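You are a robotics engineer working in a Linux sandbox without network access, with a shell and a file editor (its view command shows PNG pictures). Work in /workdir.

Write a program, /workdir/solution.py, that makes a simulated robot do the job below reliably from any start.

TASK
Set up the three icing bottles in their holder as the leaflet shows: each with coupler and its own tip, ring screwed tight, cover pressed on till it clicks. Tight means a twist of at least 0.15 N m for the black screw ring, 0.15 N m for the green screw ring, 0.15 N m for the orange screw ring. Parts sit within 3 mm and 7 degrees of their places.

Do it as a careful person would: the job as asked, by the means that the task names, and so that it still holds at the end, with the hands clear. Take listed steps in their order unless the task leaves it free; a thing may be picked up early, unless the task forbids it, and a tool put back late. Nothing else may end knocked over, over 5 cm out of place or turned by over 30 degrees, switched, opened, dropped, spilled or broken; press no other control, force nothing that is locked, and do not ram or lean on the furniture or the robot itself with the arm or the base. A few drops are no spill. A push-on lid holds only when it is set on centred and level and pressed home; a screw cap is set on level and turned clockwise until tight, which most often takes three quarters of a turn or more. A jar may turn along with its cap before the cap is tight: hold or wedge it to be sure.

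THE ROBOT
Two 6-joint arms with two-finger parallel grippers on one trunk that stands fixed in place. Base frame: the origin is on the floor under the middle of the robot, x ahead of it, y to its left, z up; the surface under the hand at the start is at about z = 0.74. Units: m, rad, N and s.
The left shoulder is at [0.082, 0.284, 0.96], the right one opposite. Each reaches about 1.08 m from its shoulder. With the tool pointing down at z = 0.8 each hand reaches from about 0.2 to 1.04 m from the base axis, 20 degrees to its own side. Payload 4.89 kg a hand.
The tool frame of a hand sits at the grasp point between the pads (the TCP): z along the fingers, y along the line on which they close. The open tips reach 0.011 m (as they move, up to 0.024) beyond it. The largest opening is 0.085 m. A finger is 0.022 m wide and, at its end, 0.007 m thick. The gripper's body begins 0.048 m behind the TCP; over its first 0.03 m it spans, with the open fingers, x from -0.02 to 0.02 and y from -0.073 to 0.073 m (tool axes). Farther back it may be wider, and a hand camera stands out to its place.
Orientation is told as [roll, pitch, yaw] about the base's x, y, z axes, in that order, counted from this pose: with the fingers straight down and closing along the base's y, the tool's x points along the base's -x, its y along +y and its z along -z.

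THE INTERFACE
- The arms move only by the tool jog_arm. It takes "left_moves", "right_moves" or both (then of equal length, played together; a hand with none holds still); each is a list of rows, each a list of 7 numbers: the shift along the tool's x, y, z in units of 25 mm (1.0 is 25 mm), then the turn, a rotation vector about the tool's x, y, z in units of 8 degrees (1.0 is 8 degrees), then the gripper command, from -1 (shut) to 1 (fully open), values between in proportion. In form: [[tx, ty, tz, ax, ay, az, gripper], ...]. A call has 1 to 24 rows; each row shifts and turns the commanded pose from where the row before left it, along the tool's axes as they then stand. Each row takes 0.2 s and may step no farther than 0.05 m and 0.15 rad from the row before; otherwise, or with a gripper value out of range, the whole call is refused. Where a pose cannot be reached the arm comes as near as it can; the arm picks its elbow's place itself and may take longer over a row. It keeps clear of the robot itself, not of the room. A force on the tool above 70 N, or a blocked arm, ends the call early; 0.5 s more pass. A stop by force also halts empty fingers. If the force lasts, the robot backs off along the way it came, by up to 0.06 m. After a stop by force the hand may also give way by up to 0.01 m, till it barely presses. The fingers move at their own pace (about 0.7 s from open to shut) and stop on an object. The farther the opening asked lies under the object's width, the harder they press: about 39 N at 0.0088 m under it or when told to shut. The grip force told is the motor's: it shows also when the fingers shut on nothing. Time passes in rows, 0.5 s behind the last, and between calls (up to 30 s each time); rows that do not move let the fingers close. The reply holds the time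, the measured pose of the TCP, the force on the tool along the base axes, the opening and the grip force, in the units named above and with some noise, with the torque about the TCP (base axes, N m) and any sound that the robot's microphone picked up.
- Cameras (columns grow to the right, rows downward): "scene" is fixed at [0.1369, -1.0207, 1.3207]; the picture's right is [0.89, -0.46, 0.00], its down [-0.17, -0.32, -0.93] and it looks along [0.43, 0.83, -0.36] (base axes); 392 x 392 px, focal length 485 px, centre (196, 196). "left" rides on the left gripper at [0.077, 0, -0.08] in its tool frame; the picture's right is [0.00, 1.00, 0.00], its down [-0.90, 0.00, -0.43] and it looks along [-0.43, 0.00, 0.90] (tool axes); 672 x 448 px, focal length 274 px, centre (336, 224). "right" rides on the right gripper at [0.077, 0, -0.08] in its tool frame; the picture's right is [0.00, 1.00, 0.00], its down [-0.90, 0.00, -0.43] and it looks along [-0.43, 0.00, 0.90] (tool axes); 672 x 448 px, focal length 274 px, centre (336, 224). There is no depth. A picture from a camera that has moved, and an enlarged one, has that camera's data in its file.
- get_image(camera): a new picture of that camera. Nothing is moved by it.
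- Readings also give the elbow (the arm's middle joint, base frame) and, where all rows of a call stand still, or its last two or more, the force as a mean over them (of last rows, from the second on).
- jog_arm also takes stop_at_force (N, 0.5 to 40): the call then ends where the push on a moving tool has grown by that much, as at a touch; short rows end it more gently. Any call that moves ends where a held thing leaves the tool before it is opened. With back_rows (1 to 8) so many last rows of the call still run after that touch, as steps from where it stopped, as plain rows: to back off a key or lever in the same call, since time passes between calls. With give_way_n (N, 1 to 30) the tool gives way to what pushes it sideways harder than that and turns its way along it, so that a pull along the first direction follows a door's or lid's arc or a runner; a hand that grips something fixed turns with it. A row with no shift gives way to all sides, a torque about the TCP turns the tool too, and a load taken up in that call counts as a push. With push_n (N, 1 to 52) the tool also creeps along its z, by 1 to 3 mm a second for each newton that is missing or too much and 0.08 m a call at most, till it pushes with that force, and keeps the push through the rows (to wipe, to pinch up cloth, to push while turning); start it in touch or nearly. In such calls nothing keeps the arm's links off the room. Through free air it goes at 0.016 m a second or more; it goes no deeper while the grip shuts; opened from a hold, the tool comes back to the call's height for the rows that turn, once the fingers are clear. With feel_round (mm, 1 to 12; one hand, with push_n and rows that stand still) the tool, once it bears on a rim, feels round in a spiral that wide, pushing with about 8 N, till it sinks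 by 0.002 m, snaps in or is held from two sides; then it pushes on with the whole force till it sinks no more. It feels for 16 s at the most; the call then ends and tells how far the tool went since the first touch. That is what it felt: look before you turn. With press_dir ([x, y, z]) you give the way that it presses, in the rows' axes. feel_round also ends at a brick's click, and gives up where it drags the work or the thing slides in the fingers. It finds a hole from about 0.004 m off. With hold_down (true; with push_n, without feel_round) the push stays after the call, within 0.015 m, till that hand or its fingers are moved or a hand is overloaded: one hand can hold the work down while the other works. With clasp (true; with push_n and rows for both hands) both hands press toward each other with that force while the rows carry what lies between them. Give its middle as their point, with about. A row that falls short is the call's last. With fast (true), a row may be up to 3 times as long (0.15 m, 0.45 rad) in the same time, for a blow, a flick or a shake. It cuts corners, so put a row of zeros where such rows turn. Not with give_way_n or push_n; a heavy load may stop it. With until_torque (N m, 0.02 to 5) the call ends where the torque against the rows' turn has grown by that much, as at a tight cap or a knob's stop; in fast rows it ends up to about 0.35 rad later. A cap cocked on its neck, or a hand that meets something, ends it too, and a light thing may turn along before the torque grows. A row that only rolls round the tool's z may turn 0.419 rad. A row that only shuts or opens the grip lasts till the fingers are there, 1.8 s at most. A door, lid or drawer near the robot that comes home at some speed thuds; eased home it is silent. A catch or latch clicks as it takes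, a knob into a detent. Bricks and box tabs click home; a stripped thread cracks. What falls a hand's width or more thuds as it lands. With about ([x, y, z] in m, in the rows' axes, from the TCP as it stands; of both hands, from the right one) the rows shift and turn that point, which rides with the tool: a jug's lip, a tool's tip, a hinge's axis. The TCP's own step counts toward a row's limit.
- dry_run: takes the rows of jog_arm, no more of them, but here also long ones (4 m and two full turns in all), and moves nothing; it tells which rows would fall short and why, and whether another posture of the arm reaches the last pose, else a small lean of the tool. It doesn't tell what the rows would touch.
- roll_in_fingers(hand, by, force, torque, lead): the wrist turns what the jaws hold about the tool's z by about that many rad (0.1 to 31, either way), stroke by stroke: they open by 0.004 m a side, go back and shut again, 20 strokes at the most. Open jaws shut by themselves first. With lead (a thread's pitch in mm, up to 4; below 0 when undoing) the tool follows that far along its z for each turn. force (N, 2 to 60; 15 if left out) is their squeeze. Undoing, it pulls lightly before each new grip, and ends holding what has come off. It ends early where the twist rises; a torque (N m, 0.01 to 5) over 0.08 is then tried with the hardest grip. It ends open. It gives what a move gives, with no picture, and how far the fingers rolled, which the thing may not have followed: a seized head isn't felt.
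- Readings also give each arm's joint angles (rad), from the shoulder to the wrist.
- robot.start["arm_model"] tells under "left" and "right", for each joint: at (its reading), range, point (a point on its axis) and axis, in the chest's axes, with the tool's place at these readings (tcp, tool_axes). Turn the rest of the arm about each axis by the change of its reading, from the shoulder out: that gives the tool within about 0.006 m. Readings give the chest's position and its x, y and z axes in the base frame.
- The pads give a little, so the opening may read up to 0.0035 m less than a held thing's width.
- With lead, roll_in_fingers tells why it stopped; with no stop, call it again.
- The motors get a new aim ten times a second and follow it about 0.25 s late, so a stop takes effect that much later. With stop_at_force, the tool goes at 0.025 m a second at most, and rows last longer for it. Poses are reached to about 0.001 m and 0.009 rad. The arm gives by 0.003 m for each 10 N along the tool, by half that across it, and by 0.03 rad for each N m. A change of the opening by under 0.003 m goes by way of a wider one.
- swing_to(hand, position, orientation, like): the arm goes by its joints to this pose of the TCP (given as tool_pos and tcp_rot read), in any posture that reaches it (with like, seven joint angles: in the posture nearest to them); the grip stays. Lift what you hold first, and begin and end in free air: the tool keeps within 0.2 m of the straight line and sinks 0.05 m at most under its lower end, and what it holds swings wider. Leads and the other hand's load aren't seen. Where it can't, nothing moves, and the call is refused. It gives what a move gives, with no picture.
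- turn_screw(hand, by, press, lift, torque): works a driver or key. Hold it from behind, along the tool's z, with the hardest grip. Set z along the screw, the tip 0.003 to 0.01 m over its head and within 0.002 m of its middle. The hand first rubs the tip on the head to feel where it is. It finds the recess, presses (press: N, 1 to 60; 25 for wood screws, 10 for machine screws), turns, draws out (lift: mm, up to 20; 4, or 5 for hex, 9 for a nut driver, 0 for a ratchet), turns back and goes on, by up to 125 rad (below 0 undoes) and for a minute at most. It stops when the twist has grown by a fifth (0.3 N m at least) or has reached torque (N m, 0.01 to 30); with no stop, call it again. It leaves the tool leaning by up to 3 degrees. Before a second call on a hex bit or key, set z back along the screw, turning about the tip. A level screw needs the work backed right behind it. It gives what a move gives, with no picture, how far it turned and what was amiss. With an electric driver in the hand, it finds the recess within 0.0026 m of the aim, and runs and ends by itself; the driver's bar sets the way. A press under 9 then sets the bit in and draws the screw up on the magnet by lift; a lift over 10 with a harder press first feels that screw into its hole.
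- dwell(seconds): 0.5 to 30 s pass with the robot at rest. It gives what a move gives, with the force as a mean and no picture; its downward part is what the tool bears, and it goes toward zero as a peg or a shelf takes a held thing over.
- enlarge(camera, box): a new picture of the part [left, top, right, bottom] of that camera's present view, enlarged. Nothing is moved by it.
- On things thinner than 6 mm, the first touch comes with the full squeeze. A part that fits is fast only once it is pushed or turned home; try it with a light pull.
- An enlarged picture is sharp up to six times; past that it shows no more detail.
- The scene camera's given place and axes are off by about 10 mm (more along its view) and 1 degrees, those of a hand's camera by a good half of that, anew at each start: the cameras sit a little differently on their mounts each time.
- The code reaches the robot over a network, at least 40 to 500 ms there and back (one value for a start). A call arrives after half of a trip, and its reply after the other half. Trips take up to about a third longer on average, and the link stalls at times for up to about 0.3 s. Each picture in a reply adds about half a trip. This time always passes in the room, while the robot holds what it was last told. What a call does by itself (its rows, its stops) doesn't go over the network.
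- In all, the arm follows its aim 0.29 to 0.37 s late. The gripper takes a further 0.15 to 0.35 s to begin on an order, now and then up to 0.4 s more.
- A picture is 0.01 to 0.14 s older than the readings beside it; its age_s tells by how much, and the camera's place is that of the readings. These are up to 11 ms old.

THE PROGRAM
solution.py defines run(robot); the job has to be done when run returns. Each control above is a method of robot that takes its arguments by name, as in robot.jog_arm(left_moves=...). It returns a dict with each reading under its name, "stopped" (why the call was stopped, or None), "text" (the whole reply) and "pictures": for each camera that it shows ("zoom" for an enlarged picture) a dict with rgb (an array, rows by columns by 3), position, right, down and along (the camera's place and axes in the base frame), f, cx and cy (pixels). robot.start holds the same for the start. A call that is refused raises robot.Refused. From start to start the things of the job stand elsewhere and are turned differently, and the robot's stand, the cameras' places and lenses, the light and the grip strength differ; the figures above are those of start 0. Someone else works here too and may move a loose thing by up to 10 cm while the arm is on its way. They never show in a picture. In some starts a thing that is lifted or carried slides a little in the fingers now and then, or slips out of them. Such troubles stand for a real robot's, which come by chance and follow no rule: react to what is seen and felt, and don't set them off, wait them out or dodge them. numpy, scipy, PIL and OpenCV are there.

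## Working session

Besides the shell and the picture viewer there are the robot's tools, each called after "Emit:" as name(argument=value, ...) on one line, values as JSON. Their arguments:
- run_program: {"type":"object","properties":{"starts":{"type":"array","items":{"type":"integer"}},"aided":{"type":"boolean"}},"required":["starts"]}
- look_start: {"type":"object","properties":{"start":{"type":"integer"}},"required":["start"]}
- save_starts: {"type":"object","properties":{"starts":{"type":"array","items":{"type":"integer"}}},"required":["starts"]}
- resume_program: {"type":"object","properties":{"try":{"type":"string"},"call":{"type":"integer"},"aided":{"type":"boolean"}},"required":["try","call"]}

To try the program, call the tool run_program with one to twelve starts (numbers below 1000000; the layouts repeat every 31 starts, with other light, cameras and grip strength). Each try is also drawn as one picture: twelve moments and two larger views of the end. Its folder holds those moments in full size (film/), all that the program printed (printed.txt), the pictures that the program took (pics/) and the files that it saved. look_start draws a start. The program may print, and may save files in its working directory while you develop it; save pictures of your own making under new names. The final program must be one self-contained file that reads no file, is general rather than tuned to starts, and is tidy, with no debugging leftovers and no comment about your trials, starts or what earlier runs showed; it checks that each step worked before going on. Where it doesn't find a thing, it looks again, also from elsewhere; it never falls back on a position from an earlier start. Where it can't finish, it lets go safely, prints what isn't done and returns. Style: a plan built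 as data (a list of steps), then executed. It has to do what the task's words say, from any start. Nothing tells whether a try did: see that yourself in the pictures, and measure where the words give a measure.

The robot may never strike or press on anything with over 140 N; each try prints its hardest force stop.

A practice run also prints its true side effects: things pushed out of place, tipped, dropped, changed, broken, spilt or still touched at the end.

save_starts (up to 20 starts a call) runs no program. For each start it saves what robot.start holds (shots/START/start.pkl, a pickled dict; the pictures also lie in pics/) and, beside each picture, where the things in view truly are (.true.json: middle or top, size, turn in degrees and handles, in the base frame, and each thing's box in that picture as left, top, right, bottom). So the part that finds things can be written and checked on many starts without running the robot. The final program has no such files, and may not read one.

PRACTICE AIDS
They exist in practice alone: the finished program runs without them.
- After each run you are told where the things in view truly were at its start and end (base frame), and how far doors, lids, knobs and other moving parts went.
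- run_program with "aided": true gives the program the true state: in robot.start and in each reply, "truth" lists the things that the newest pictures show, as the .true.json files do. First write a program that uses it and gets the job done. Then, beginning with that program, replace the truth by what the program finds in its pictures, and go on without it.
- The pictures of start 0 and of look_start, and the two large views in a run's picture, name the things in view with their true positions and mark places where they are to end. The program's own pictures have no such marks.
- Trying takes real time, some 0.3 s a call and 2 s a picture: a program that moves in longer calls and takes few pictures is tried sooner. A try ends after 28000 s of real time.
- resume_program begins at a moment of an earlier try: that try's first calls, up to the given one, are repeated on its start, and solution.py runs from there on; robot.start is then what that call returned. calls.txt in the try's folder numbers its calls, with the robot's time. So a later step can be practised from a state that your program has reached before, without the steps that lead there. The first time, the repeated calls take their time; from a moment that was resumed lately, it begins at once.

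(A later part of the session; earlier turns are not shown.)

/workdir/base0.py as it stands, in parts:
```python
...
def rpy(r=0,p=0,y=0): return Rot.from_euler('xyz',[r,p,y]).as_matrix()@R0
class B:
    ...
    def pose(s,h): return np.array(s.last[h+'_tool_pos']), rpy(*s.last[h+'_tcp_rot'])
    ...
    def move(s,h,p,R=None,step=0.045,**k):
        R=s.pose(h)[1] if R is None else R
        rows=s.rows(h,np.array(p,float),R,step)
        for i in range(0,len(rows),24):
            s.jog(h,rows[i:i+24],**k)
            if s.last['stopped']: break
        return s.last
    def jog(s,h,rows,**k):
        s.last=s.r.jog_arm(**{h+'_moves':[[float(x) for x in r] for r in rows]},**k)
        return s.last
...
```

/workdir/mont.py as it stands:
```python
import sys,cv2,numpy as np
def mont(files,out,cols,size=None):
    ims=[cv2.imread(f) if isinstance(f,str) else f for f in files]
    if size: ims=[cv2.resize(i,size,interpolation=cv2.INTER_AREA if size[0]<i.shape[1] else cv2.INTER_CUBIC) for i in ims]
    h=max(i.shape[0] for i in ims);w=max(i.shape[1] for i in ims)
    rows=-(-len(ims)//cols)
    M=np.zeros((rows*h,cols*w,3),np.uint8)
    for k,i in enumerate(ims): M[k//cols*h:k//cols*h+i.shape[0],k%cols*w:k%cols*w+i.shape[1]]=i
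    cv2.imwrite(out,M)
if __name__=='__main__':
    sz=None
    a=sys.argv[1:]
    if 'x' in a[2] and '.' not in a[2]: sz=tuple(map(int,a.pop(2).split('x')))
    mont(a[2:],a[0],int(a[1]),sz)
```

View /workdir/v/a.png

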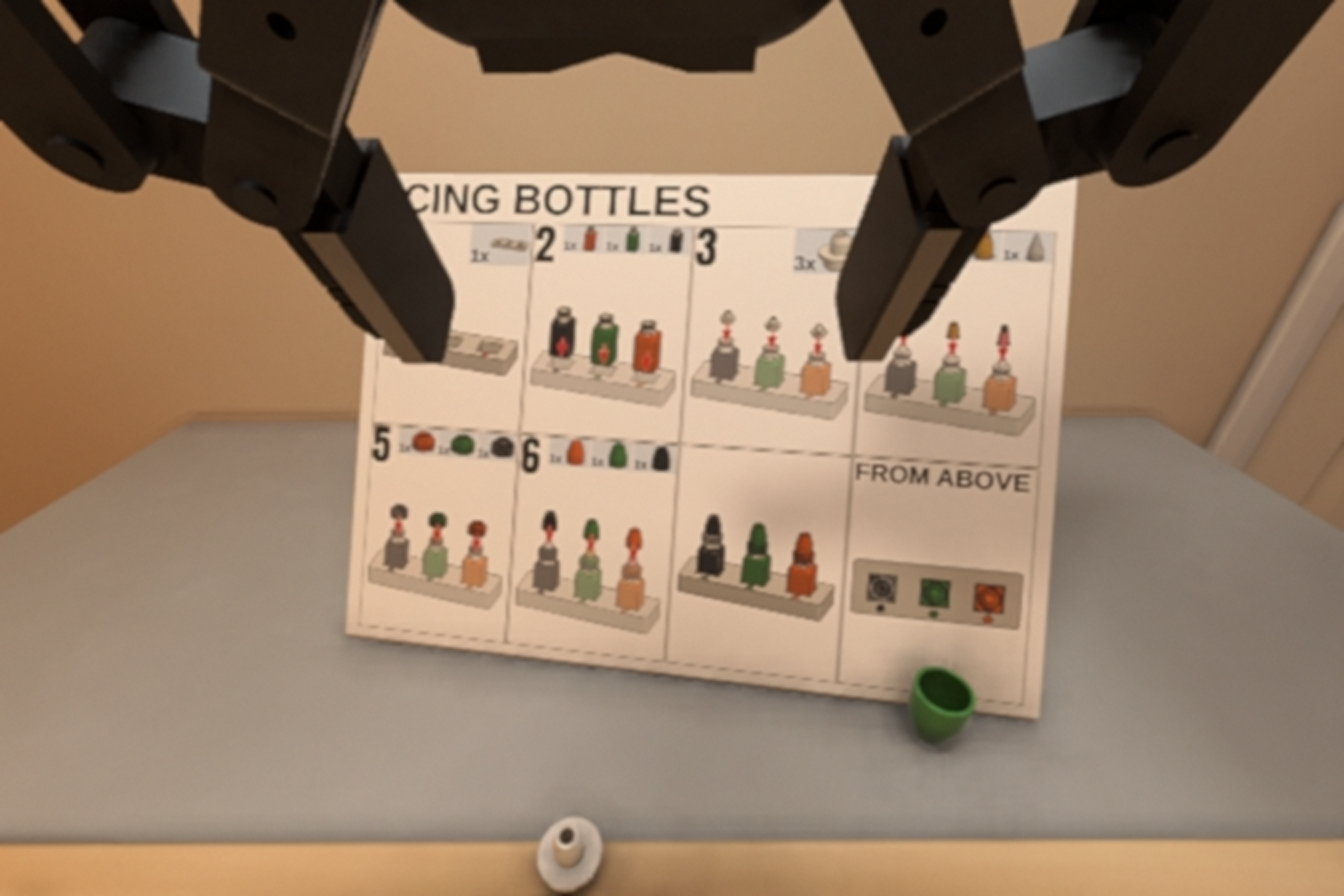

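```bash
cd /workdir; python3 -c "
import json,pickle,numpy as np
for s in range(31):
    best=max((json.load(open(f'shots/{s}/pics/000_{c}.true.json'))['things'] for c in ['scene','left','right']),key=len)
    S=pickle.load(open(f'shots/{s}/start.pkl','rb'))
    print(s,[t['name'].split()[0] for t in best if 'icing' in t['name'] or t['name'].endswith('tip')],S['left_tool_pos'],S['right_tool_pos'],S['left_tcp_rot'],S['chest position'],[(p['f'],p['cx'],p['rgb'].shape[:2]) for p in S['pictures'].values()])
"; python3 mont.py v/a.png 3 $(for i in 1 2 3 5 7 10 12 16 22 23 28 30; do echo shots/$i/pics/000_right.png; done)
```

```text
0 ['black', 'silver', 'green', 'gold', 'orange', 'pink'] [0.5002, 0.3541, 1.0749] [0.5542, -0.084, 1.0605] [0.0, 0.0, 0.0] [0.0001, 0.0, 0.9599] [(485.3, 196.0, (392, 392)), (274.2, 336.0, (448, 672)), (274.2, 336.0, (448, 672))]
1 ['black', 'silver', 'green', 'gold', 'orange', 'pink'] [0.557, 0.211, 1.0343] [0.6269, -0.2855, 1.0735] [0.0, 0.0, 0.0] [-0.0002, 0.0001, 0.9599] [(362.3, 196.0, (392, 392)), (274.2, 336.0, (448, 672)), (274.2, 336.0, (448, 672))]
2 ['black', 'silver', 'green', 'gold', 'orange', 'pink'] [0.5632, 0.4307, 1.0793] [0.6409, -0.0885, 1.0027] [0.0, 0.0, 0.0] [0.0001, 0.0, 0.9599] [(499.8, 196.0, (392, 392)), (274.2, 336.0, (448, 672)), (274.2, 336.0, (448, 672))]
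3 ['black', 'silver', 'green', 'gold', 'orange', 'pink'] [0.5864, 0.3215, 1.0464] [0.5356, -0.1653, 1.0447] [0.0, 0.0, 0.0] [0.0001, -0.0001, 0.9599] [(384.2, 196.0, (392, 392)), (274.2, 336.0, (448, 672)), (274.2, 336.0, (448, 672))]
4 ['black', 'silver', 'green', 'gold', 'orange', 'pink'] [0.5194, 0.2106, 1.0863] [0.5638, -0.3042, 1.0525] [0.0, 0.0, 0.0] [-0.0001, -0.0001, 0.96] [(441.2, 196.0, (392, 392)), (274.2, 336.0, (448, 672)), (274.2, 336.0, (448, 672))]
5 ['black', 'silver', 'green', 'gold', 'orange', 'pink'] [0.6363, 0.377, 1.0151] [0.6557, -0.1868, 1.0324] [0.0, 0.0, 0.0] [-0.0, -0.0, 0.9599] [(446.2, 196.0, (392, 392)), (274.2, 336.0, (448, 672)), (274.2, 336.0, (448, 672))]
6 ['black', 'silver', 'green', 'gold', 'orange', 'pink'] [0.6592, 0.4136, 1.0238] [0.5451, -0.1314, 1.0672] [0.0, 0.0, 0.0] [0.0001, 0.0001, 0.96] [(538.5, 196.0, (392, 392)), (274.2, 336.0, (448, 672)), (274.2, 336.0, (448, 672))]
7 ['black', 'silver', 'green', 'gold', 'orange', 'pink'] [0.659, 0.3585, 1.104] [0.5477, -0.1185, 1.0924] [0.0, 0.0, 0.0] [0.0002, -0.0, 0.96] [(355.7, 196.0, (392, 392)), (274.2, 336.0, (448, 672)), (274.2, 336.0, (448, 672))]
8 ['black', 'silver', 'green', 'gold', 'orange', 'pink'] [0.5631, 0.5464, 1.0884] [0.5578, -0.0542, 1.0987] [0.0, 0.0, 0.0] [0.0001, -0.0, 0.9599] [(538.5, 196.0, (392, 392)), (274.2, 336.0, (448, 672)), (274.2, 336.0, (448, 672))]
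9 ['black', 'silver', 'green', 'gold', 'orange', 'pink'] [0.5822, 0.2468, 1.075] [0.5357, -0.3153, 1.078] [0.0, 0.0, 0.0] [0.0001, -0.0001, 0.9599] [(321.8, 196.0, (392, 392)), (274.2, 336.0, (448, 672)), (274.2, 336.0, (448, 672))]
10 ['black', 'silver', 'green', 'gold', 'orange', 'pink'] [0.6346, 0.2684, 1.0553] [0.57, -0.1769, 1.0529] [0.0, 0.0, 0.0] [0.0002, -0.0001, 0.96] [(416.8, 196.0, (392, 392)), (274.2, 336.0, (448, 672)), (274.2, 336.0, (448, 672))]
11 ['black', 'silver', 'green', 'gold', 'orange', 'pink'] [0.5412, 0.1469, 1.0575] [0.6201, -0.4059, 1.0867] [0.0, 0.0, 0.0] [0.0, -0.0, 0.96] [(410.5, 196.0, (392, 392)), (274.2, 336.0, (448, 672)), (274.2, 336.0, (448, 672))]
12 ['black', 'silver', 'green', 'gold', 'orange', 'pink'] [0.6395, 0.3851, 1.0123] [0.6638, -0.2452, 1.0286] [0.0, 0.0, 0.0] [0.0, -0.0001, 0.9599] [(369.3, 196.0, (392, 392)), (274.2, 336.0, (448, 672)), (274.2, 336.0, (448, 672))]
13 ['black', 'silver', 'green', 'gold', 'orange', 'pink'] [0.6718, 0.3779, 1.0241] [0.5477, -0.1195, 1.0898] [0.0, 0.0, 0.0] [-0.0001, 0.0001, 0.9599] [(366.2, 196.0, (392, 392)), (274.2, 336.0, (448, 672)), (274.2, 336.0, (448, 672))]
14 ['black', 'silver', 'green', 'gold', 'orange', 'pink'] [0.5388, 0.1549, 1.0374] [0.5021, -0.249, 1.1062] [0.0, 0.0, 0.0] [0.0, -0.0001, 0.9599] [(377.1, 196.0, (392, 392)), (274.2, 336.0, (448, 672)), (274.2, 336.0, (448, 672))]
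15 ['black', 'silver', 'green', 'gold', 'orange', 'pink'] [0.5362, 0.1635, 1.05] [0.6936, -0.3789, 1.0461] [0.0, 0.0, 0.001] [0.0003, -0.0, 0.96] [(505.6, 196.0, (392, 392)), (274.2, 336.0, (448, 672)), (274.2, 336.0, (448, 672))]
16 ['black', 'silver', 'green', 'gold', 'orange', 'pink'] [0.5306, 0.454, 1.0505] [0.5595, -0.0336, 1.0248] [0.0, 0.0, 0.0] [0.0, -0.0, 0.96] [(476.5, 196.0, (392, 392)), (274.2, 336.0, (448, 672)), (274.2, 336.0, (448, 672))]
17 ['black', 'silver', 'green', 'gold', 'orange', 'pink'] [0.6596, 0.3344, 1.0976] [0.6289, -0.2177, 1.0083] [0.0, 0.0, 0.0] [0.0, -0.0001, 0.9601] [(538.5, 196.0, (392, 392)), (274.2, 336.0, (448, 672)), (274.2, 336.0, (448, 672))]
18 ['black', 'silver', 'green', 'gold', 'orange', 'pink'] [0.6268, 0.3982, 1.0381] [0.6143, -0.0732, 1.0215] [0.0, 0.0, 0.0] [-0.0001, 0.0001, 0.9599] [(538.5, 196.0, (392, 392)), (274.2, 336.0, (448, 672)), (274.2, 336.0, (448, 672))]
19 ['black', 'silver', 'green', 'gold', 'orange', 'pink'] [0.6386, 0.227, 1.0556] [0.5706, -0.387, 1.0677] [0.0, 0.0, 0.0] [0.0003, 0.0, 0.9599] [(498.3, 196.0, (392, 392)), (274.2, 336.0, (448, 672)), (274.2, 336.0, (448, 672))]
20 ['black', 'silver', 'green', 'gold', 'orange', 'pink'] [0.6512, 0.1843, 1.0538] [0.5625, -0.2244, 1.0107] [0.0, 0.0, 0.0] [-0.0001, -0.0001, 0.9599] [(400.1, 196.0, (392, 392)), (274.2, 336.0, (448, 672)), (274.2, 336.0, (448, 672))]
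21 ['black', 'silver', 'green', 'gold', 'orange', 'pink'] [0.5318, 0.3442, 1.0705] [0.5482, -0.1173, 1.1038] [0.0, 0.0, 0.0] [0.0, 0.0001, 0.9598] [(405.9, 196.0, (392, 392)), (274.2, 336.0, (448, 672)), (274.2, 336.0, (448, 672))]
22 ['black', 'silver', 'green', 'gold', 'orange', 'pink'] [0.5454, 0.4734, 1.1059] [0.5568, -0.0649, 1.0869] [0.0, 0.0, 0.0] [-0.0001, 0.0, 0.9599] [(538.5, 196.0, (392, 392)), (274.2, 336.0, (448, 672)), (274.2, 336.0, (448, 672))]
23 ['black', 'silver', 'green', 'gold', 'orange', 'pink'] [0.6798, 0.2558, 1.0207] [0.5749, -0.3949, 1.0134] [0.0, 0.0, 0.0] [-0.0, -0.0, 0.96] [(382.2, 196.0, (392, 392)), (274.2, 336.0, (448, 672)), (274.2, 336.0, (448, 672))]
24 ['black', 'silver', 'green', 'gold', 'orange', 'pink'] [0.5186, 0.2946, 1.0995] [0.5564, -0.0688, 1.0801] [0.0, 0.0, 0.0] [0.0, 0.0, 0.9599] [(505.1, 196.0, (392, 392)), (274.2, 336.0, (448, 672)), (274.2, 336.0, (448, 672))]
25 ['black', 'silver', 'green', 'gold', 'orange', 'pink'] [0.6805, 0.3017, 1.035] [0.5414, -0.1459, 1.0042] [0.0, 0.0, 0.0] [0.0001, 0.0002, 0.9601] [(506.8, 196.0, (392, 392)), (274.2, 336.0, (448, 672)), (274.2, 336.0, (448, 672))]
26 ['black', 'silver', 'green', 'gold', 'orange', 'pink'] [0.5267, 0.3063, 1.0719] [0.6752, -0.2561, 1.0282] [0.0, 0.0, 0.0] [0.0, 0.0001, 0.96] [(457.6, 196.0, (392, 392)), (274.2, 336.0, (448, 672)), (274.2, 336.0, (448, 672))]
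27 ['black', 'silver', 'green', 'gold', 'orange', 'pink'] [0.6018, 0.3068, 1.0558] [0.6067, -0.1684, 1.1081] [0.0, 0.0, 0.0] [0.0, 0.0001, 0.96] [(406.5, 196.0, (392, 392)), (274.2, 336.0, (448, 672)), (274.2, 336.0, (448, 672))]
28 ['black', 'silver', 'green', 'gold', 'orange', 'pink'] [0.593, 0.4835, 1.0752] [0.5429, -0.1395, 1.0478] [0.0, 0.0, 0.0] [-0.0001, 0.0001, 0.9599] [(390.7, 196.0, (392, 392)), (274.2, 336.0, (448, 672)), (274.2, 336.0, (448, 672))]
29 ['black', 'silver', 'green', 'gold', 'orange', 'pink'] [0.5973, 0.2443, 1.0735] [0.5299, -0.1826, 1.0179] [0.0, 0.001, 0.0] [-0.0, -0.0001, 0.96] [(447.7, 196.0, (392, 392)), (274.2, 336.0, (448, 672)), (274.2, 336.0, (448, 672))]
30 ['black', 'silver', 'green', 'gold', 'orange', 'pink'] [0.6352, 0.4291, 1.0104] [0.6218, -0.2295, 1.0541] [0.0, 0.0, 0.0] [-0.0001, -0.0001, 0.9601] [(538.5, 196.0, (392, 392)), (274.2, 336.0, (448, 672)), (274.2, 336.0, (448, 672))]
```

View /workdir/v/a.png

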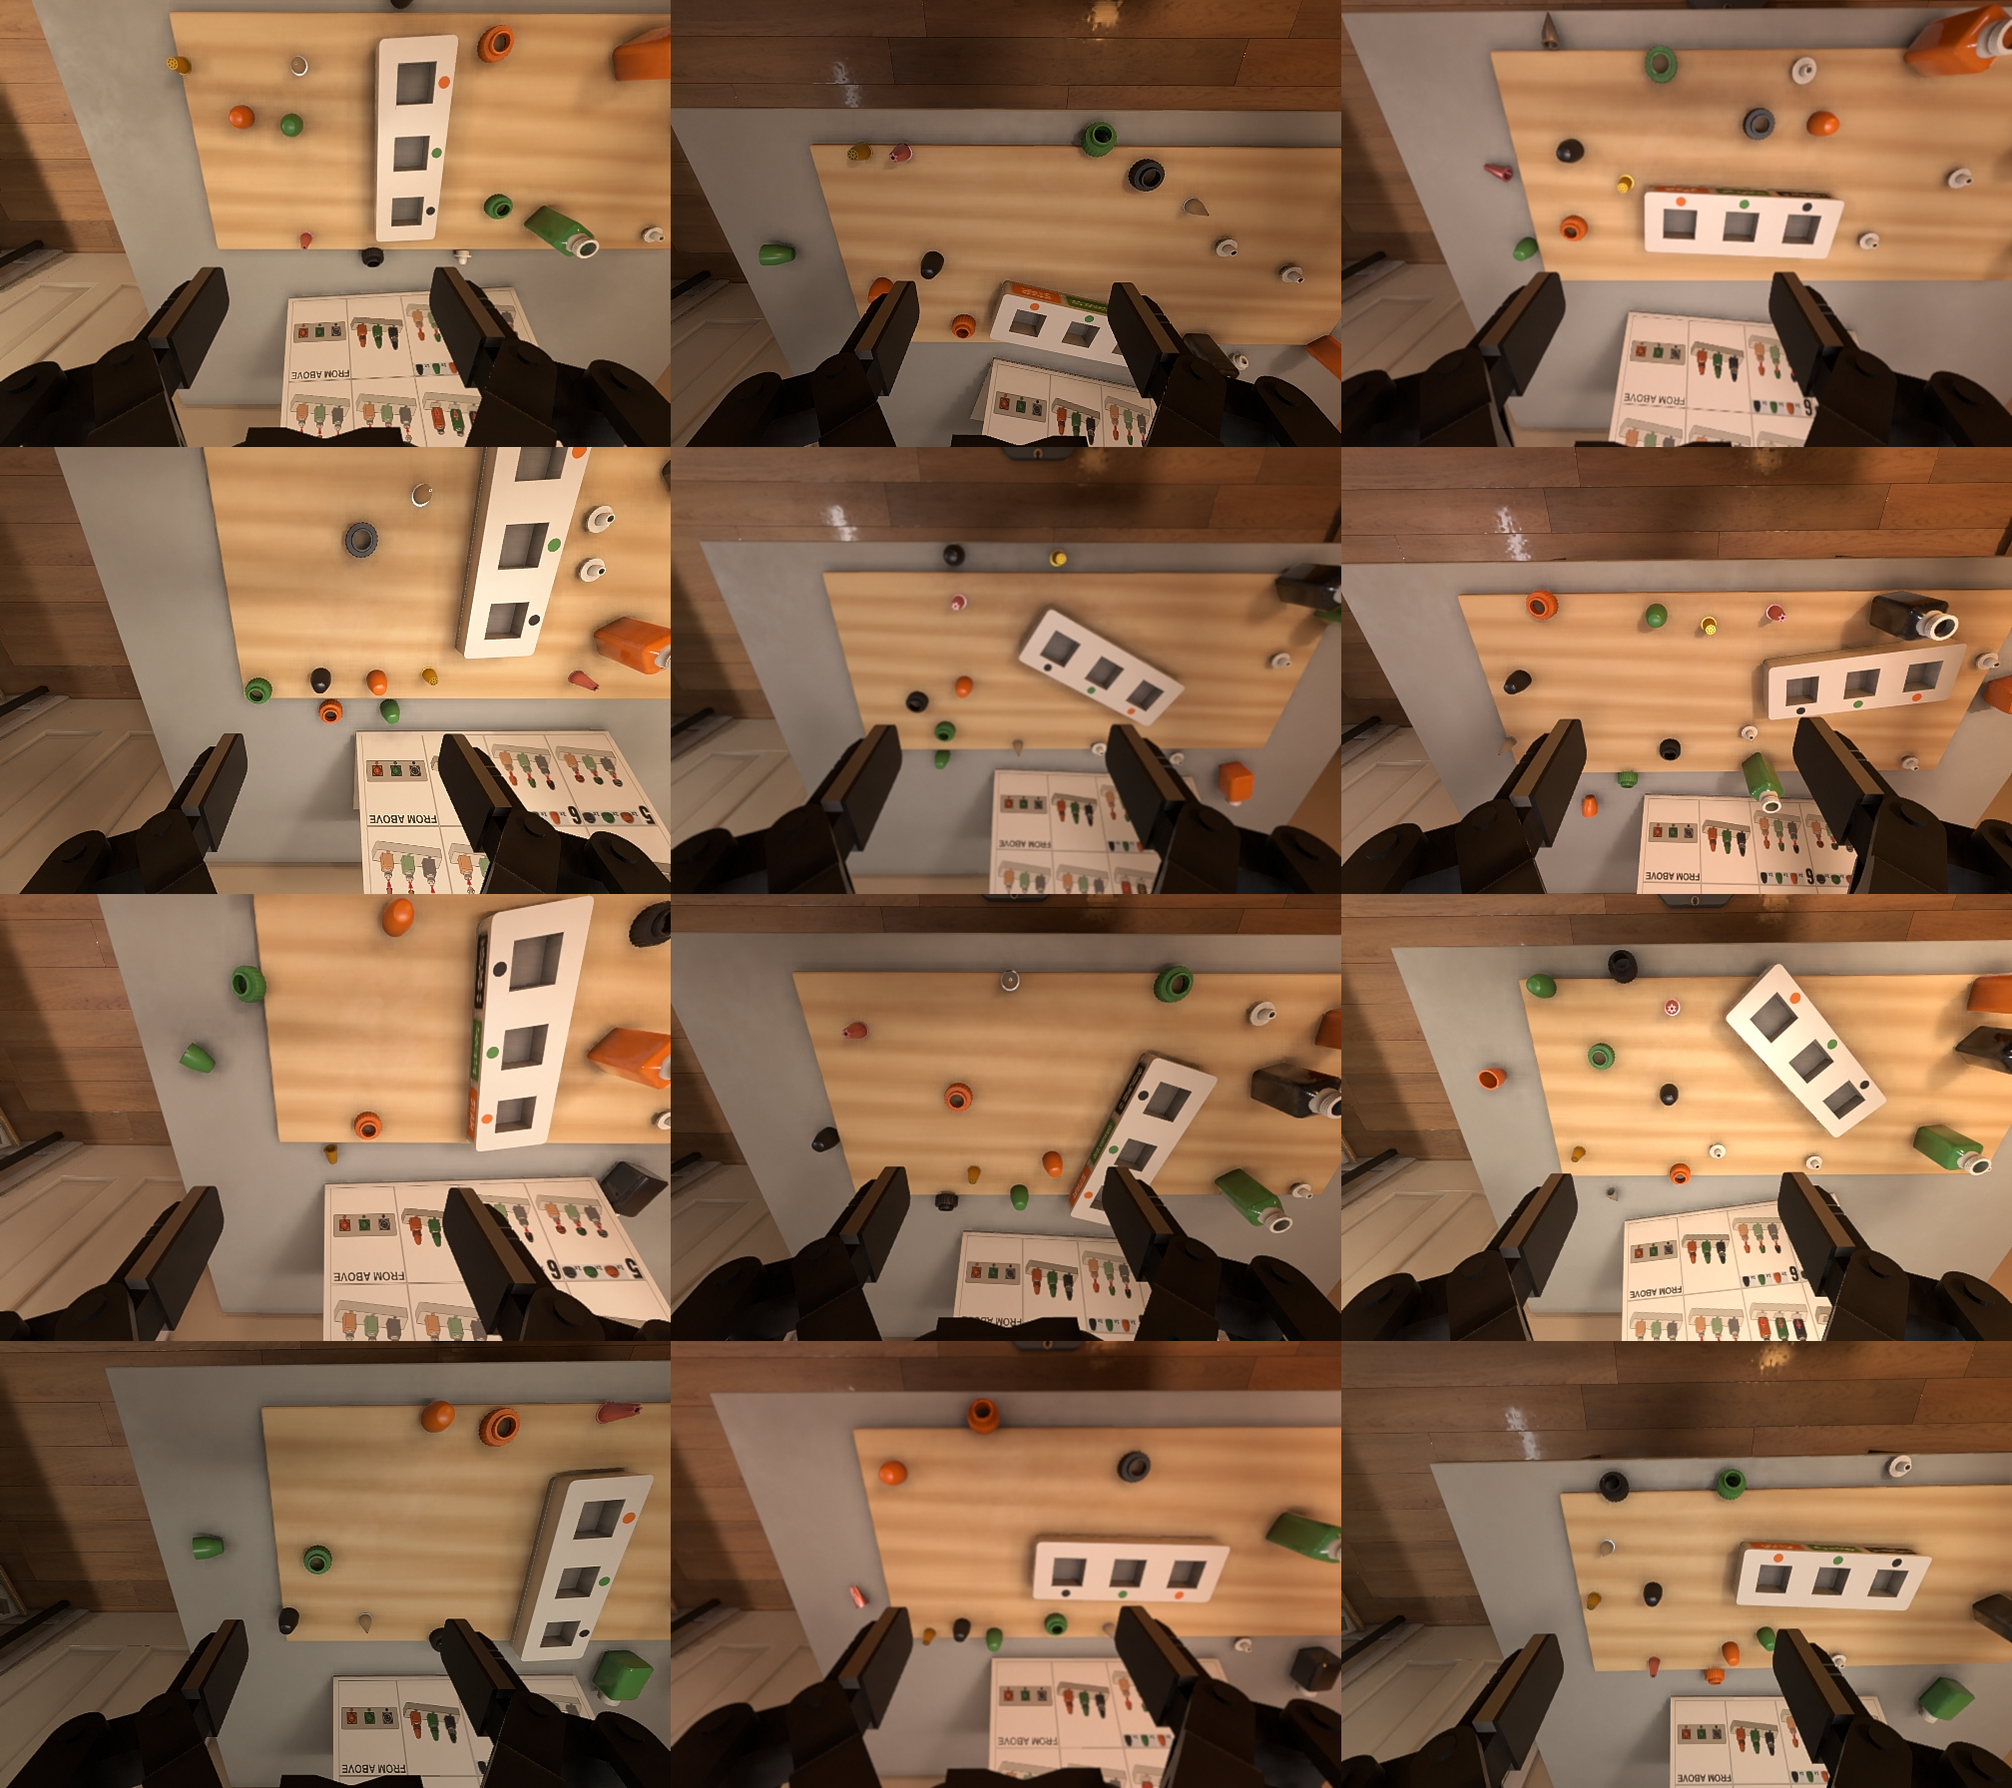

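```bash
cd /workdir; cat base0.py > solution.py; cat >> solution.py <<'E'
def lookpose(target,dist,R):
    along=R@np.array([-0.4292,0,0.9032]); cam=np.array(target)-dist*along
    return cam-R@np.array([0.077,0,-0.08])
def run(robot):
    b=B(robot)
    def pr(t,h='right'): print(t,b.last['time_s'],b.last[h+'_tool_pos'],b.last[h+'_tcp_rot'],b.last['stopped'])
    pr('start')
    b.jog('right',[[-1.8,0,0,0,0,0,1]]*3); pr('+135 x')
    b.jog('right',[[0,0,0,0,0,0,1]]); pr('zero')
    b.jog('right',[[0,0,0,0,0,0,1]]); pr('zero')
    for i in range(3):
        b.jog('right',[[1.8,0,0,0,0,0,1]]); pr('-45 x')
    b.jog('right',[[0,0,0,0,0,0,1]]); pr('zero')
    b.jog('right',[[0,0,0,0,0,0,1]]); pr('zero')
    H=[t for t in robot.start['truth'] if 'holder' in t['name']][0]['centre']
    print(robot.start['truth'][0])
    P=[]
    for h,sg in (('right',-1),('left',1)):
        o='left' if h=='right' else 'right'
        b.move(o,[0.45,-sg*0.55,1.1],rpy())
        for yaw,pitch,roll,d in [(0,0,0,.33),(0,0.35,0,.3),(0,0.2,0.35,.3),(0,0.2,-.35,.3),(0.8,0.2,0,.25),(1.6,0.3,0,.3),(1.6,0,0,.36),(-0.8,0.2,0,.22),(-1.6,0.3,0,.3),(-1.6,0,0,.36),(0,-0.3,0,.3)]:
            R=rpy(roll,pitch,yaw)
            b.move(h,lookpose(np.array(H)+[-0.03,sg*0.05,0],d,R),R); b.jog(h,[[0,0,0,0,0,0,1]]*2); pr('v',h)
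            p=robot.get_image(camera=h)['pictures'][h]; p['hand']=h; p['tool']=b.pose(h); P.append(p)
    pickle.dump(P,open('P.pkl','wb'))
E
```

```text
(no output)
```

Emit:
run_program(starts=[29,3,10], aided=true)

```text
start 29: the program ran to its end; ended at 94 s after 76 calls; force stops 0; side effects: none; picture: runs/004_start29/film.png
truly, at the start (base frame, m): bottle holder middle [0.666, -0.062, 0.768], turned -90.0 degrees; black icing bottle middle [0.878, 0.223, 0.786], turned 78.0 degrees; tip coupler middle [0.611, 0.339, 0.763], turned -96.0 degrees; silver round tip middle [0.547, -0.298, 0.769], turned 123.0 degrees; green icing bottle middle [0.566, 0.097, 0.798], turned 62.0 degrees; tip coupler middle [0.686, 0.367, 0.751], turned -88.0 degrees; gold grass tip middle [0.809, -0.096, 0.765], turned -64.0 degrees; orange icing bottle middle [0.537, 0.268, 0.798], turned -68.0 degrees; tip coupler middle [0.542, -0.096, 0.763], turned -75.0 degrees; pink star tip middle [0.856, -0.116, 0.757], turned 35.0 degrees; black screw ring middle [0.683, -0.238, 0.763], turned 168.0 degrees; black tip cover middle [0.801, -0.455, 0.757], turned 85.0 degrees; green screw ring middle [0.829, -0.306, 0.763], turned 74.0 degrees; green tip cover middle [0.711, -0.362, 0.769], turned -171.0 degrees; orange screw ring middle [0.8, -0.17, 0.763], turned 62.0 degrees; orange tip cover middle [0.621, -0.456, 0.757], turned -85.0 degrees
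truly, at the end (base frame, m): bottle holder middle [0.666, -0.062, 0.768], turned -90.0 degrees; black icing bottle middle [0.878, 0.223, 0.786], turned 78.0 degrees; tip coupler middle [0.611, 0.339, 0.763], turned -96.0 degrees; silver round tip middle [0.547, -0.298, 0.769], turned 123.0 degrees; green icing bottle middle [0.566, 0.097, 0.798], turned 62.0 degrees; tip coupler middle [0.686, 0.367, 0.751], turned -88.0 degrees; gold grass tip middle [0.809, -0.096, 0.765], turned -64.0 degrees; orange icing bottle middle [0.537, 0.268, 0.798], turned -68.0 degrees; tip coupler middle [0.542, -0.096, 0.763], turned -75.0 degrees; pink star tip middle [0.856, -0.116, 0.757], turned 35.0 degrees; black screw ring middle [0.683, -0.238, 0.763], turned 168.0 degrees; black tip cover middle [0.801, -0.455, 0.757], turned 85.0 degrees; green screw ring middle [0.829, -0.306, 0.763], turned 74.0 degrees; green tip cover middle [0.711, -0.362, 0.769], turned -171.0 degrees; orange screw ring middle [0.8, -0.17, 0.763], turned 62.0 degrees; orange tip cover middle [0.621, -0.456, 0.757], turned -85.0 degrees
start 0.0 [0.5299, -0.1826, 1.0179] [0.0, 0.0, 0.0] None
+135 x 1.4 [0.6643, -0.1805, 1.0181] [0.0, 0.003, 0.0] None
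zero 2.3 [0.6642, -0.1806, 1.0182] [0.0, 0.0, 0.0] None
zero 3.3 [0.6642, -0.1806, 1.0182] [0.0, 0.0, 0.0] None
-45 x 4.2 [0.6203, -0.1804, 1.0173] [0.0, -0.002, 0.0] None
-45 x 5.2 [0.5738, -0.1824, 1.0165] [0.0, -0.002, 0.0] None
-45 x 6.2 [0.5291, -0.1823, 1.0179] [0.0, -0.004, 0.0] None
zero 7.2 [0.529, -0.1822, 1.0172] [0.0, 0.0, 0.0] None
zero 8.1 [0.529, -0.1822, 1.0172] [0.0, 0.0, 0.0] None
{'name': 'bottle holder', 'centre': [0.666, -0.062, 0.768], 'size': [0.264, 0.09, 0.032], 'yaw': -90.0, 'tilt': 0, 'foot_top_z': [0.752, 0.784]}
v 12.9 [0.5728, -0.111, 0.987] [0.0, 0.0, 0.0] None
v 15.7 [0.6519, -0.1127, 0.9645] [0.0, 0.344, 0.002] None
v 18.4 [0.6207, -0.1787, 0.9553] [0.353, 0.206, -0.002] None
v 21.8 [0.6211, -0.0462, 0.9532] [-0.353, 0.199, -0.004] None
v 25.4 [0.6363, -0.1127, 0.9176] [-0.005, 0.204, 0.801] None
v 28.7 [0.6354, -0.1046, 0.964] [0.005, 0.293, 1.604] None
v 31.7 [0.6382, -0.1892, 1.0131] [-0.004, 0.003, 1.595] None
v 37.5 [0.6402, -0.1169, 0.8898] [0.0, 0.202, -0.796] None
v 40.9 [0.6361, -0.1189, 0.9653] [-0.003, 0.301, -1.6] None
v 43.6 [0.6389, -0.0343, 1.014] [0.002, 0.002, -1.601] None
v 48.3 [0.529, -0.1118, 0.9356] [-0.003, -0.3, 0.002] None
v 56.5 [0.5691, -0.0115, 0.9875] [0.0, 0.0, 0.0] None
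v 61.0 [0.656, -0.0116, 0.9662] [0.0, 0.347, 0.0] None
v 63.8 [0.621, -0.0774, 0.9537] [0.351, 0.199, -0.004] None
v 67.2 [0.6206, 0.0523, 0.9544] [-0.354, 0.201, 0.004] None
v 70.6 [0.6352, -0.0116, 0.9148] [0.002, 0.196, 0.798] None
v 74.0 [0.6353, -0.0043, 0.9667] [0.005, 0.307, 1.602] None
v 76.8 [0.6384, -0.0889, 1.0132] [-0.004, -0.005, 1.602] None
v 82.6 [0.6405, -0.0181, 0.8884] [0.0, 0.199, -0.799] None
v 86.0 [0.636, -0.0183, 0.9647] [-0.003, 0.304, -1.6] None
v 88.8 [0.6373, 0.0648, 1.0127] [0.0, -0.005, -1.6] None
v 93.4 [0.531, -0.0118, 0.9357] [-0.003, -0.3, -0.005] None

start 3: the program ran to its end; ended at 100 s after 76 calls; force stops 0; side effects: none; picture: runs/004_start3/film.png
truly, at the start (base frame, m): bottle holder middle [0.629, -0.075, 0.768], turned -93.0 degrees; black icing bottle middle [0.507, 0.316, 0.798], turned -128.0 degrees; tip coupler middle [0.663, 0.125, 0.763], turned -156.0 degrees; silver round tip middle [0.394, -0.308, 0.747], turned 86.0 degrees; green icing bottle middle [0.669, 0.381, 0.798], turned 32.0 degrees; tip coupler middle [0.439, -0.015, 0.763], turned 122.0 degrees; gold grass tip middle [0.574, -0.234, 0.765], turned 6.0 degrees; orange icing bottle middle [0.419, 0.126, 0.798], turned 150.0 degrees; tip coupler middle [0.567, 0.218, 0.763], turned 62.0 degrees; pink star tip middle [0.558, -0.415, 0.747], turned 158.0 degrees; black screw ring middle [0.497, -0.06, 0.763], turned 66.0 degrees; black tip cover middle [0.529, -0.301, 0.769], turned 177.0 degrees; green screw ring middle [0.432, -0.18, 0.763], turned 83.0 degrees; green tip cover middle [0.681, -0.4, 0.757], turned 90.0 degrees; orange screw ring middle [0.642, -0.316, 0.763], turned 55.0 degrees; orange tip cover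 middle [0.497, 0.018, 0.769], turned -49.0 degrees
truly, at the end (base frame, m): bottle holder middle [0.629, -0.075, 0.768], turned -93.0 degrees; black icing bottle middle [0.507, 0.316, 0.798], turned -128.0 degrees; tip coupler middle [0.663, 0.125, 0.763], turned -156.0 degrees; silver round tip middle [0.394, -0.308, 0.747], turned 86.0 degrees; green icing bottle middle [0.669, 0.381, 0.798], turned 32.0 degrees; tip coupler middle [0.439, -0.015, 0.763], turned 122.0 degrees; gold grass tip middle [0.574, -0.234, 0.765], turned 6.0 degrees; orange icing bottle middle [0.419, 0.126, 0.798], turned 150.0 degrees; tip coupler middle [0.567, 0.218, 0.763], turned 62.0 degrees; pink star tip middle [0.558, -0.415, 0.747], turned 158.0 degrees; black screw ring middle [0.497, -0.06, 0.763], turned 66.0 degrees; black tip cover middle [0.529, -0.301, 0.769], turned 177.0 degrees; green screw ring middle [0.432, -0.18, 0.763], turned 83.0 degrees; green tip cover middle [0.681, -0.4, 0.757], turned 90.0 degrees; orange screw ring middle [0.642, -0.316, 0.763], turned 55.0 degrees; orange tip cover middle [0.497, 0.018, 0.769], turned -49.0 degrees
start 0.0 [0.5356, -0.1653, 1.0447] [0.0, 0.0, 0.0] None
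+135 x 1.4 [0.6691, -0.1634, 1.0444] [0.0, 0.003, 0.0] None
zero 2.5 [0.6693, -0.1636, 1.0439] [0.0, 0.0, 0.0] None
zero 3.6 [0.6692, -0.1636, 1.0439] [0.0, 0.0, 0.0] None
-45 x 4.6 [0.6239, -0.1627, 1.0444] [0.0, -0.002, 0.0] None
-45 x 5.9 [0.5796, -0.1625, 1.0465] [0.0, -0.002, 0.0] None
-45 x 7.1 [0.5347, -0.1641, 1.0465] [0.0, -0.002, 0.0] None
zero 8.1 [0.535, -0.164, 1.0464] [0.0, 0.0, 0.0] None
zero 9.2 [0.535, -0.164, 1.0464] [0.0, 0.0, 0.0] None
{'name': 'bottle holder', 'centre': [0.629, -0.075, 0.768], 'size': [0.264, 0.09, 0.032], 'yaw': -93.0, 'tilt': 0, 'foot_top_z': [0.752, 0.784]}
v 14.1 [0.535, -0.1239, 0.9857] [0.0, 0.0, 0.0] None
v 17.3 [0.616, -0.1268, 0.9634] [0.004, 0.349, 0.002] None
v 20.5 [0.5843, -0.189, 0.9547] [0.346, 0.201, 0.0] None
v 24.0 [0.5831, -0.0628, 0.955] [-0.349, 0.195, -0.004] None
v 27.7 [0.5982, -0.1246, 0.9162] [0.002, 0.201, 0.799] None
v 31.4 [0.5993, -0.1174, 0.9661] [0.003, 0.304, 1.606] None
v 34.6 [0.6013, -0.2022, 1.0146] [0.002, -0.003, 1.599] None
v 40.7 [0.603, -0.1302, 0.8856] [0.003, 0.197, -0.801] None
v 44.4 [0.601, -0.1323, 0.9661] [0.0, 0.304, -1.599] None
v 47.5 [0.6013, -0.0455, 1.014] [-0.005, -0.004, -1.6] None
v 52.4 [0.4931, -0.1273, 0.9333] [-0.003, -0.302, 0.0] None
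v 61.0 [0.5336, -0.0253, 0.9886] [0.0, 0.0, 0.0] None
v 64.1 [0.6141, -0.0237, 0.964] [-0.002, 0.347, -0.002] None
v 67.2 [0.583, -0.0924, 0.9533] [0.351, 0.206, 0.002] None
v 70.9 [0.5862, 0.0408, 0.9528] [-0.348, 0.194, 0.0] None
v 74.7 [0.5975, -0.0252, 0.9178] [0.0, 0.2, 0.799] None
v 78.4 [0.5983, -0.0177, 0.9659] [0.006, 0.298, 1.597] None
v 81.6 [0.6035, -0.1023, 1.0153] [-0.005, 0.002, 1.604] None
v 87.7 [0.6017, -0.0298, 0.8864] [0.0, 0.201, -0.801] None
v 91.4 [0.5988, -0.0325, 0.9646] [0.0, 0.3, -1.594] None
v 94.5 [0.6024, 0.0524, 1.0135] [0.0, 0.0, -1.6] None
v 99.4 [0.4928, -0.0244, 0.9364] [0.002, -0.298, -0.003] None

start 10: the program ran to its end; ended at 104 s after 76 calls; force stops 0; side effects: none; picture: runs/004_start10/film.png
truly, at the start (base frame, m): bottle holder middle [0.691, 0.083, 0.768], turned 98.0 degrees; black icing bottle middle [0.589, 0.107, 0.798], turned 100.0 degrees; tip coupler middle [0.865, 0.233, 0.763], turned 160.0 degrees; silver round tip middle [0.816, -0.476, 0.769], turned -5.0 degrees; green icing bottle middle [0.871, -0.039, 0.798], turned 139.0 degrees; tip coupler middle [0.666, 0.274, 0.763], turned -49.0 degrees; gold grass tip middle [0.609, -0.137, 0.765], turned -92.0 degrees; orange icing bottle middle [0.715, 0.364, 0.762], turned -162.0 degrees; tip coupler middle [0.794, -0.062, 0.763], turned 81.0 degrees; pink star tip middle [0.592, -0.047, 0.769], turned -16.0 degrees; black screw ring middle [0.832, -0.196, 0.763], turned 161.0 degrees; black tip cover middle [0.693, -0.424, 0.769], turned -16.0 degrees; green screw ring middle [0.907, -0.277, 0.758], turned 49.0 degrees; green tip cover middle [0.594, -0.21, 0.769], turned -85.0 degrees; orange screw ring middle [0.578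, -0.363, 0.763], turned -151.0 degrees; orange tip cover middle [0.979, -0.36, 0.753], turned -76.0 degrees
truly, at the end (base frame, m): bottle holder middle [0.691, 0.083, 0.768], turned 98.0 degrees; black icing bottle middle [0.589, 0.107, 0.798], turned 100.0 degrees; tip coupler middle [0.865, 0.233, 0.763], turned 160.0 degrees; silver round tip middle [0.816, -0.476, 0.769], turned -5.0 degrees; green icing bottle middle [0.871, -0.039, 0.798], turned 139.0 degrees; tip coupler middle [0.666, 0.274, 0.763], turned -49.0 degrees; gold grass tip middle [0.609, -0.137, 0.765], turned -92.0 degrees; orange icing bottle middle [0.715, 0.364, 0.762], turned -162.0 degrees; tip coupler middle [0.794, -0.062, 0.763], turned 81.0 degrees; pink star tip middle [0.592, -0.047, 0.769], turned -16.0 degrees; black screw ring middle [0.832, -0.196, 0.763], turned 161.0 degrees; black tip cover middle [0.693, -0.424, 0.769], turned -16.0 degrees; green screw ring middle [0.907, -0.277, 0.758], turned 49.0 degrees; green tip cover middle [0.594, -0.21, 0.769], turned -85.0 degrees; orange screw ring middle [0.578, -0.363, 0.763], turned -151.0 degrees; orange tip cover middle [0.979, -0.36, 0.753], turned -76.0 degrees
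start 0.0 [0.57, -0.1769, 1.0529] [0.0, 0.0, -0.001] None
+135 x 1.4 [0.7087, -0.1742, 1.05] [0.0, 0.003, 0.0] None
zero 2.5 [0.7082, -0.1744, 1.05] [0.0, 0.0, 0.0] None
zero 3.5 [0.7082, -0.1744, 1.05] [0.0, 0.0, 0.0] None
-45 x 4.6 [0.6618, -0.1742, 1.0515] [0.0, -0.002, 0.0] None
-45 x 5.6 [0.6154, -0.1752, 1.0514] [0.0, -0.002, 0.0] None
-45 x 6.9 [0.568, -0.1766, 1.0515] [0.0, -0.002, 0.0] None
zero 7.9 [0.5686, -0.1765, 1.0508] [0.0, 0.0, 0.0] None
zero 9.1 [0.5686, -0.1765, 1.0508] [0.0, 0.0, 0.0] None
{'name': 'bottle holder', 'centre': [0.691, 0.083, 0.768], 'size': [0.264, 0.09, 0.032], 'yaw': 98.0, 'tilt': 0, 'foot_top_z': [0.752, 0.784]}
v 14.9 [0.5964, 0.0325, 0.9872] [0.0, 0.0, 0.0] None
v 18.3 [0.6761, 0.0335, 0.9665] [-0.002, 0.351, 0.002] None
v 21.5 [0.6489, -0.0313, 0.9553] [0.351, 0.197, 0.002] None
v 25.4 [0.646, 0.0978, 0.9525] [-0.347, 0.204, -0.002] None
v 29.1 [0.6595, 0.0329, 0.9197] [-0.005, 0.198, 0.796] None
v 32.9 [0.6625, 0.0389, 0.9643] [0.002, 0.295, 1.597] None
v 36.0 [0.6627, -0.0443, 1.0136] [0.0, 0.005, 1.602] None
v 42.2 [0.6654, 0.0306, 0.8871] [0.0, 0.195, -0.798] None
v 46.0 [0.6613, 0.0236, 0.9648] [0.0, 0.303, -1.595] None
v 50.8 [0.6645, 0.1104, 1.0136] [-0.002, 0.0, -1.602] None
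v 55.8 [0.5535, 0.0329, 0.9363] [-0.004, -0.298, 0.0] None
v 64.3 [0.5923, 0.1363, 0.988] [0.0, 0.0, 0.0] None
v 67.5 [0.6784, 0.1309, 0.9672] [0.0, 0.346, -0.002] None
v 70.7 [0.6473, 0.0677, 0.9547] [0.344, 0.204, 0.002] None
v 74.2 [0.646, 0.1995, 0.9539] [-0.342, 0.195, 0.0] None
v 78.0 [0.659, 0.1336, 0.9169] [0.002, 0.202, 0.799] None
v 81.7 [0.6625, 0.139, 0.9653] [0.002, 0.302, 1.601] None
v 84.9 [0.6635, 0.0564, 1.0135] [-0.004, 0.002, 1.6] None
v 91.1 [0.6633, 0.1251, 0.8886] [0.0, 0.21, -0.8] None
v 94.8 [0.6612, 0.1264, 0.9638] [0.005, 0.297, -1.595] None
v 98.0 [0.6622, 0.2118, 1.0103] [-0.002, -0.003, -1.604] None
v 103.0 [0.5563, 0.134, 0.9382] [0.002, -0.3, -0.002] None
```

```bash
cd /workdir; cat > ba.py <<'E'
import pickle,sys,cv2,numpy as np
from scipy.spatial.transform import Rotation as Rot
from scipy.optimize import least_squares
def axes(p):
    A=np.array([p['right'],p['down'],p['along']]).T
    u,_,v=np.linalg.svd(A); return u@v
def matches(P):
    sift=cv2.SIFT_create(1500,contrastThreshold=0.015,enable_precise_upscale=True)
    F=[]
    dark=np.max([cv2.GaussianBlur(p['rgb'],(0,0),1).max(2) for p in P],0)<90
    mask=(~cv2.dilate(dark.astype(np.uint8),np.ones((15,15),np.uint8)).astype(bool)).astype(np.uint8)
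    for p in P:
        k,d=sift.detectAndCompute(cv2.cvtColor(p['rgb'],cv2.COLOR_RGB2GRAY),mask)
        ok=np.array([x.size<8 for x in k])
        F.append((np.array([x.pt for x in k])[ok]+.5,d[ok]))
    M=[]
    for i in range(len(P)):
        for j in range(i):
            for a,b in cv2.BFMatcher().knnMatch(F[i][1],F[j][1],2):
                if a.distance<.7*b.distance: M.append([i,j,*F[i][0][a.queryIdx],*F[j][0][a.trainIdx]])
    return np.array(M)
def solve(P,M,full):
    A=np.array([axes(p) for p in P]); C=np.array([p['position'] for p in P])
    I=M[:,0].astype(int);J=M[:,1].astype(int)
    def res(x):
        x=np.r_[x,np.zeros(10-len(x))]
        Ai=A@Rot.from_rotvec(x[3:6]).as_matrix(); Ci=C+A@x[:3]
        def ray(k,uv):
            n=(uv-[336+x[8],224+x[9]])/(274.2*(1+x[6])); n=n*(1+x[7]*(n**2).sum(1,keepdims=True))
            d=np.einsum('nij,nj->ni',Ai[k],np.c_[n,np.ones(len(n))]); return d/np.linalg.norm(d,axis=1,keepdims=True)
        a=ray(I,M[:,2:4]);b=ray(J,M[:,4:6]);t=Ci[J]-Ci[I]
        return 274*np.einsum('ni,ni->n',np.cross(a,b),t)/np.sqrt((np.cross(a,t)**2).sum(1)+(np.cross(b,t)**2).sum(1))
    x=np.zeros(full)
    for sc in (3,1,.4): r=least_squares(res,x,loss='cauchy',f_scale=sc,x_scale=[.001]*3+[.003]*3+[.003,.003,1,1][:full-6]);x=r.x
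    e=res(x); sd=np.sqrt(np.diag(np.linalg.pinv(r.jac.T@r.jac)))*.25
    return x,sd,np.median(abs(e)),(abs(e)<1).sum()
if __name__=='__main__':
  np.set_printoptions(precision=4,suppress=True,linewidth=200)
  for d in sys.argv[1:]:
    PP=pickle.load(open(d+'/P.pkl','rb'))
    for h in ('right','left'):
        P=[p for p in PP if p['hand']==h]; M=matches(P)
        for full in (6,8,10):
            x,sd,m,n=solve(P,M,full); print(d,h,len(M),x,round(m,3),n)
        print('   sd',sd)
E
time python3 ba.py runs/004_*; python3 mont.py v/a.png 3 $(ls runs/004_start29/pics/0[1-4]*_right.png | head -9)
```

```text
runs/004_start10 right 1124 [-0.0047  0.0034  0.0028 -0.0079 -0.0037  0.0069] 5.839 400
runs/004_start10 right 1124 [   187.5957    543.4235  -9306.3964      0.0615     -0.0085     -0.3885 209576.2501    -20.0867] 0.0 1124
runs/004_start10 right 1124 [    -78.2815     144.4292   -5929.0621      -0.0459       0.0402      -3.2236  111246.1197    -709.9875 -610017.6172   23866.4048] 0.0 1124
   sd [ 0.0087  0.0003  0.0001  0.5911  0.2363 17.6607  0.      0.0013  0.      0.    ]
runs/004_start10 left 1561 [-0.0034 -0.0048  0.0007  0.0045 -0.0018 -0.0012] 8.189 548
runs/004_start10 left 1561 [     2.0342   -113.4691  -4439.3017     -0.0256     -0.0005     -0.002  103773.7868    -21.7562] 0.0 1561
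runs/004_start10 left 1561 [    28.4384     42.1325  -2425.1232      0.0155      0.0071      0.1178  46835.0191   -371.9265 360523.3936   -119.9666] 0.0 1561
   sd [0.007  0.0001 0.0001 0.0915 0.0502 5.6725 0.     0.0015 0.     0.    ]
runs/004_start29 right 769 [ 0.0049 -0.0016  0.0034  0.002   0.0008  0.0063] 2.3 335
runs/004_start29 right 769 [    52.3679     21.4114  -2695.2994      0.0114     -0.0177     -0.3698 108509.8391    -24.9372] 0.0 769
runs/004_start29 right 769 [    -8.1454    359.304   -3900.7633     -0.0305     -0.136       2.9388  67616.4146   -142.7327 812970.7641 102395.7095] 0.0 769
   sd [   8.471    11.9448    2.5715    0.9889    0.9163   12.829     5.9812 1396.507     0.4805    0.0785]
runs/004_start29 left 1011 [ 0.0002  0.0052 -0.0002  0.002   0.0014  0.0051] 5.533 379
runs/004_start29 left 1011 [  -186.6429     79.7201  -6220.1416      0.0014      0.0333     -0.7209 128721.3114    -14.0482] 0.0 1011
runs/004_start29 left 1011 [   -283.0085    -236.8781   -9503.7536      -0.0299       0.0491      -0.5496  178645.3534    -199.4505 1743212.0452  319124.2767] 0.0 1011
   sd [ 0.006   0.0008  0.0001  0.0293  0.4411 28.9544  0.      0.0069  0.      0.    ]
runs/004_start3 right 2487 [ 0.0047  0.0042  0.0027  0.0069 -0.0074  0.0011] 1.03 1240
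runs/004_start3 right 2487 [    21.8917    764.4371  -8534.8919      0.0893     -0.0035      0.021  143360.9968    -65.1446] 0.0 2487
runs/004_start3 right 2487 [    -40.1562    -171.4573   -4795.5649      -0.0382      -0.0064      -0.1006   93595.2052    -799.3181 -438941.809    47039.886 ] 0.0 2487
   sd [ 0.0043  0.0002  0.0001  0.1108  0.1876 10.9788  0.      0.0016  0.      0.    ]
runs/004_start3 left 1467 [ 0.0023  0.0024 -0.0144  0.007  -0.0028  0.0007] 4.539 576
runs/004_start3 left 1467 [    51.7277    102.8016  -6724.9866      0.0137     -0.0104      0.3645 168289.465     -22.2577] 0.0 1467
runs/004_start3 left 1467 [     -94.5064      -59.4089    -5613.9665       -0.0175       -0.0166       -0.1647    89638.2656     -133.7176 -1124642.1597    98146.9943] 0.0 1467
   sd [ 0.0051  0.0009  0.0001  0.3264  0.0456 13.338   0.      0.0087  0.      0.    ]
real	3m32.639s
user	6m8.690s
sys	0m0.911s
```

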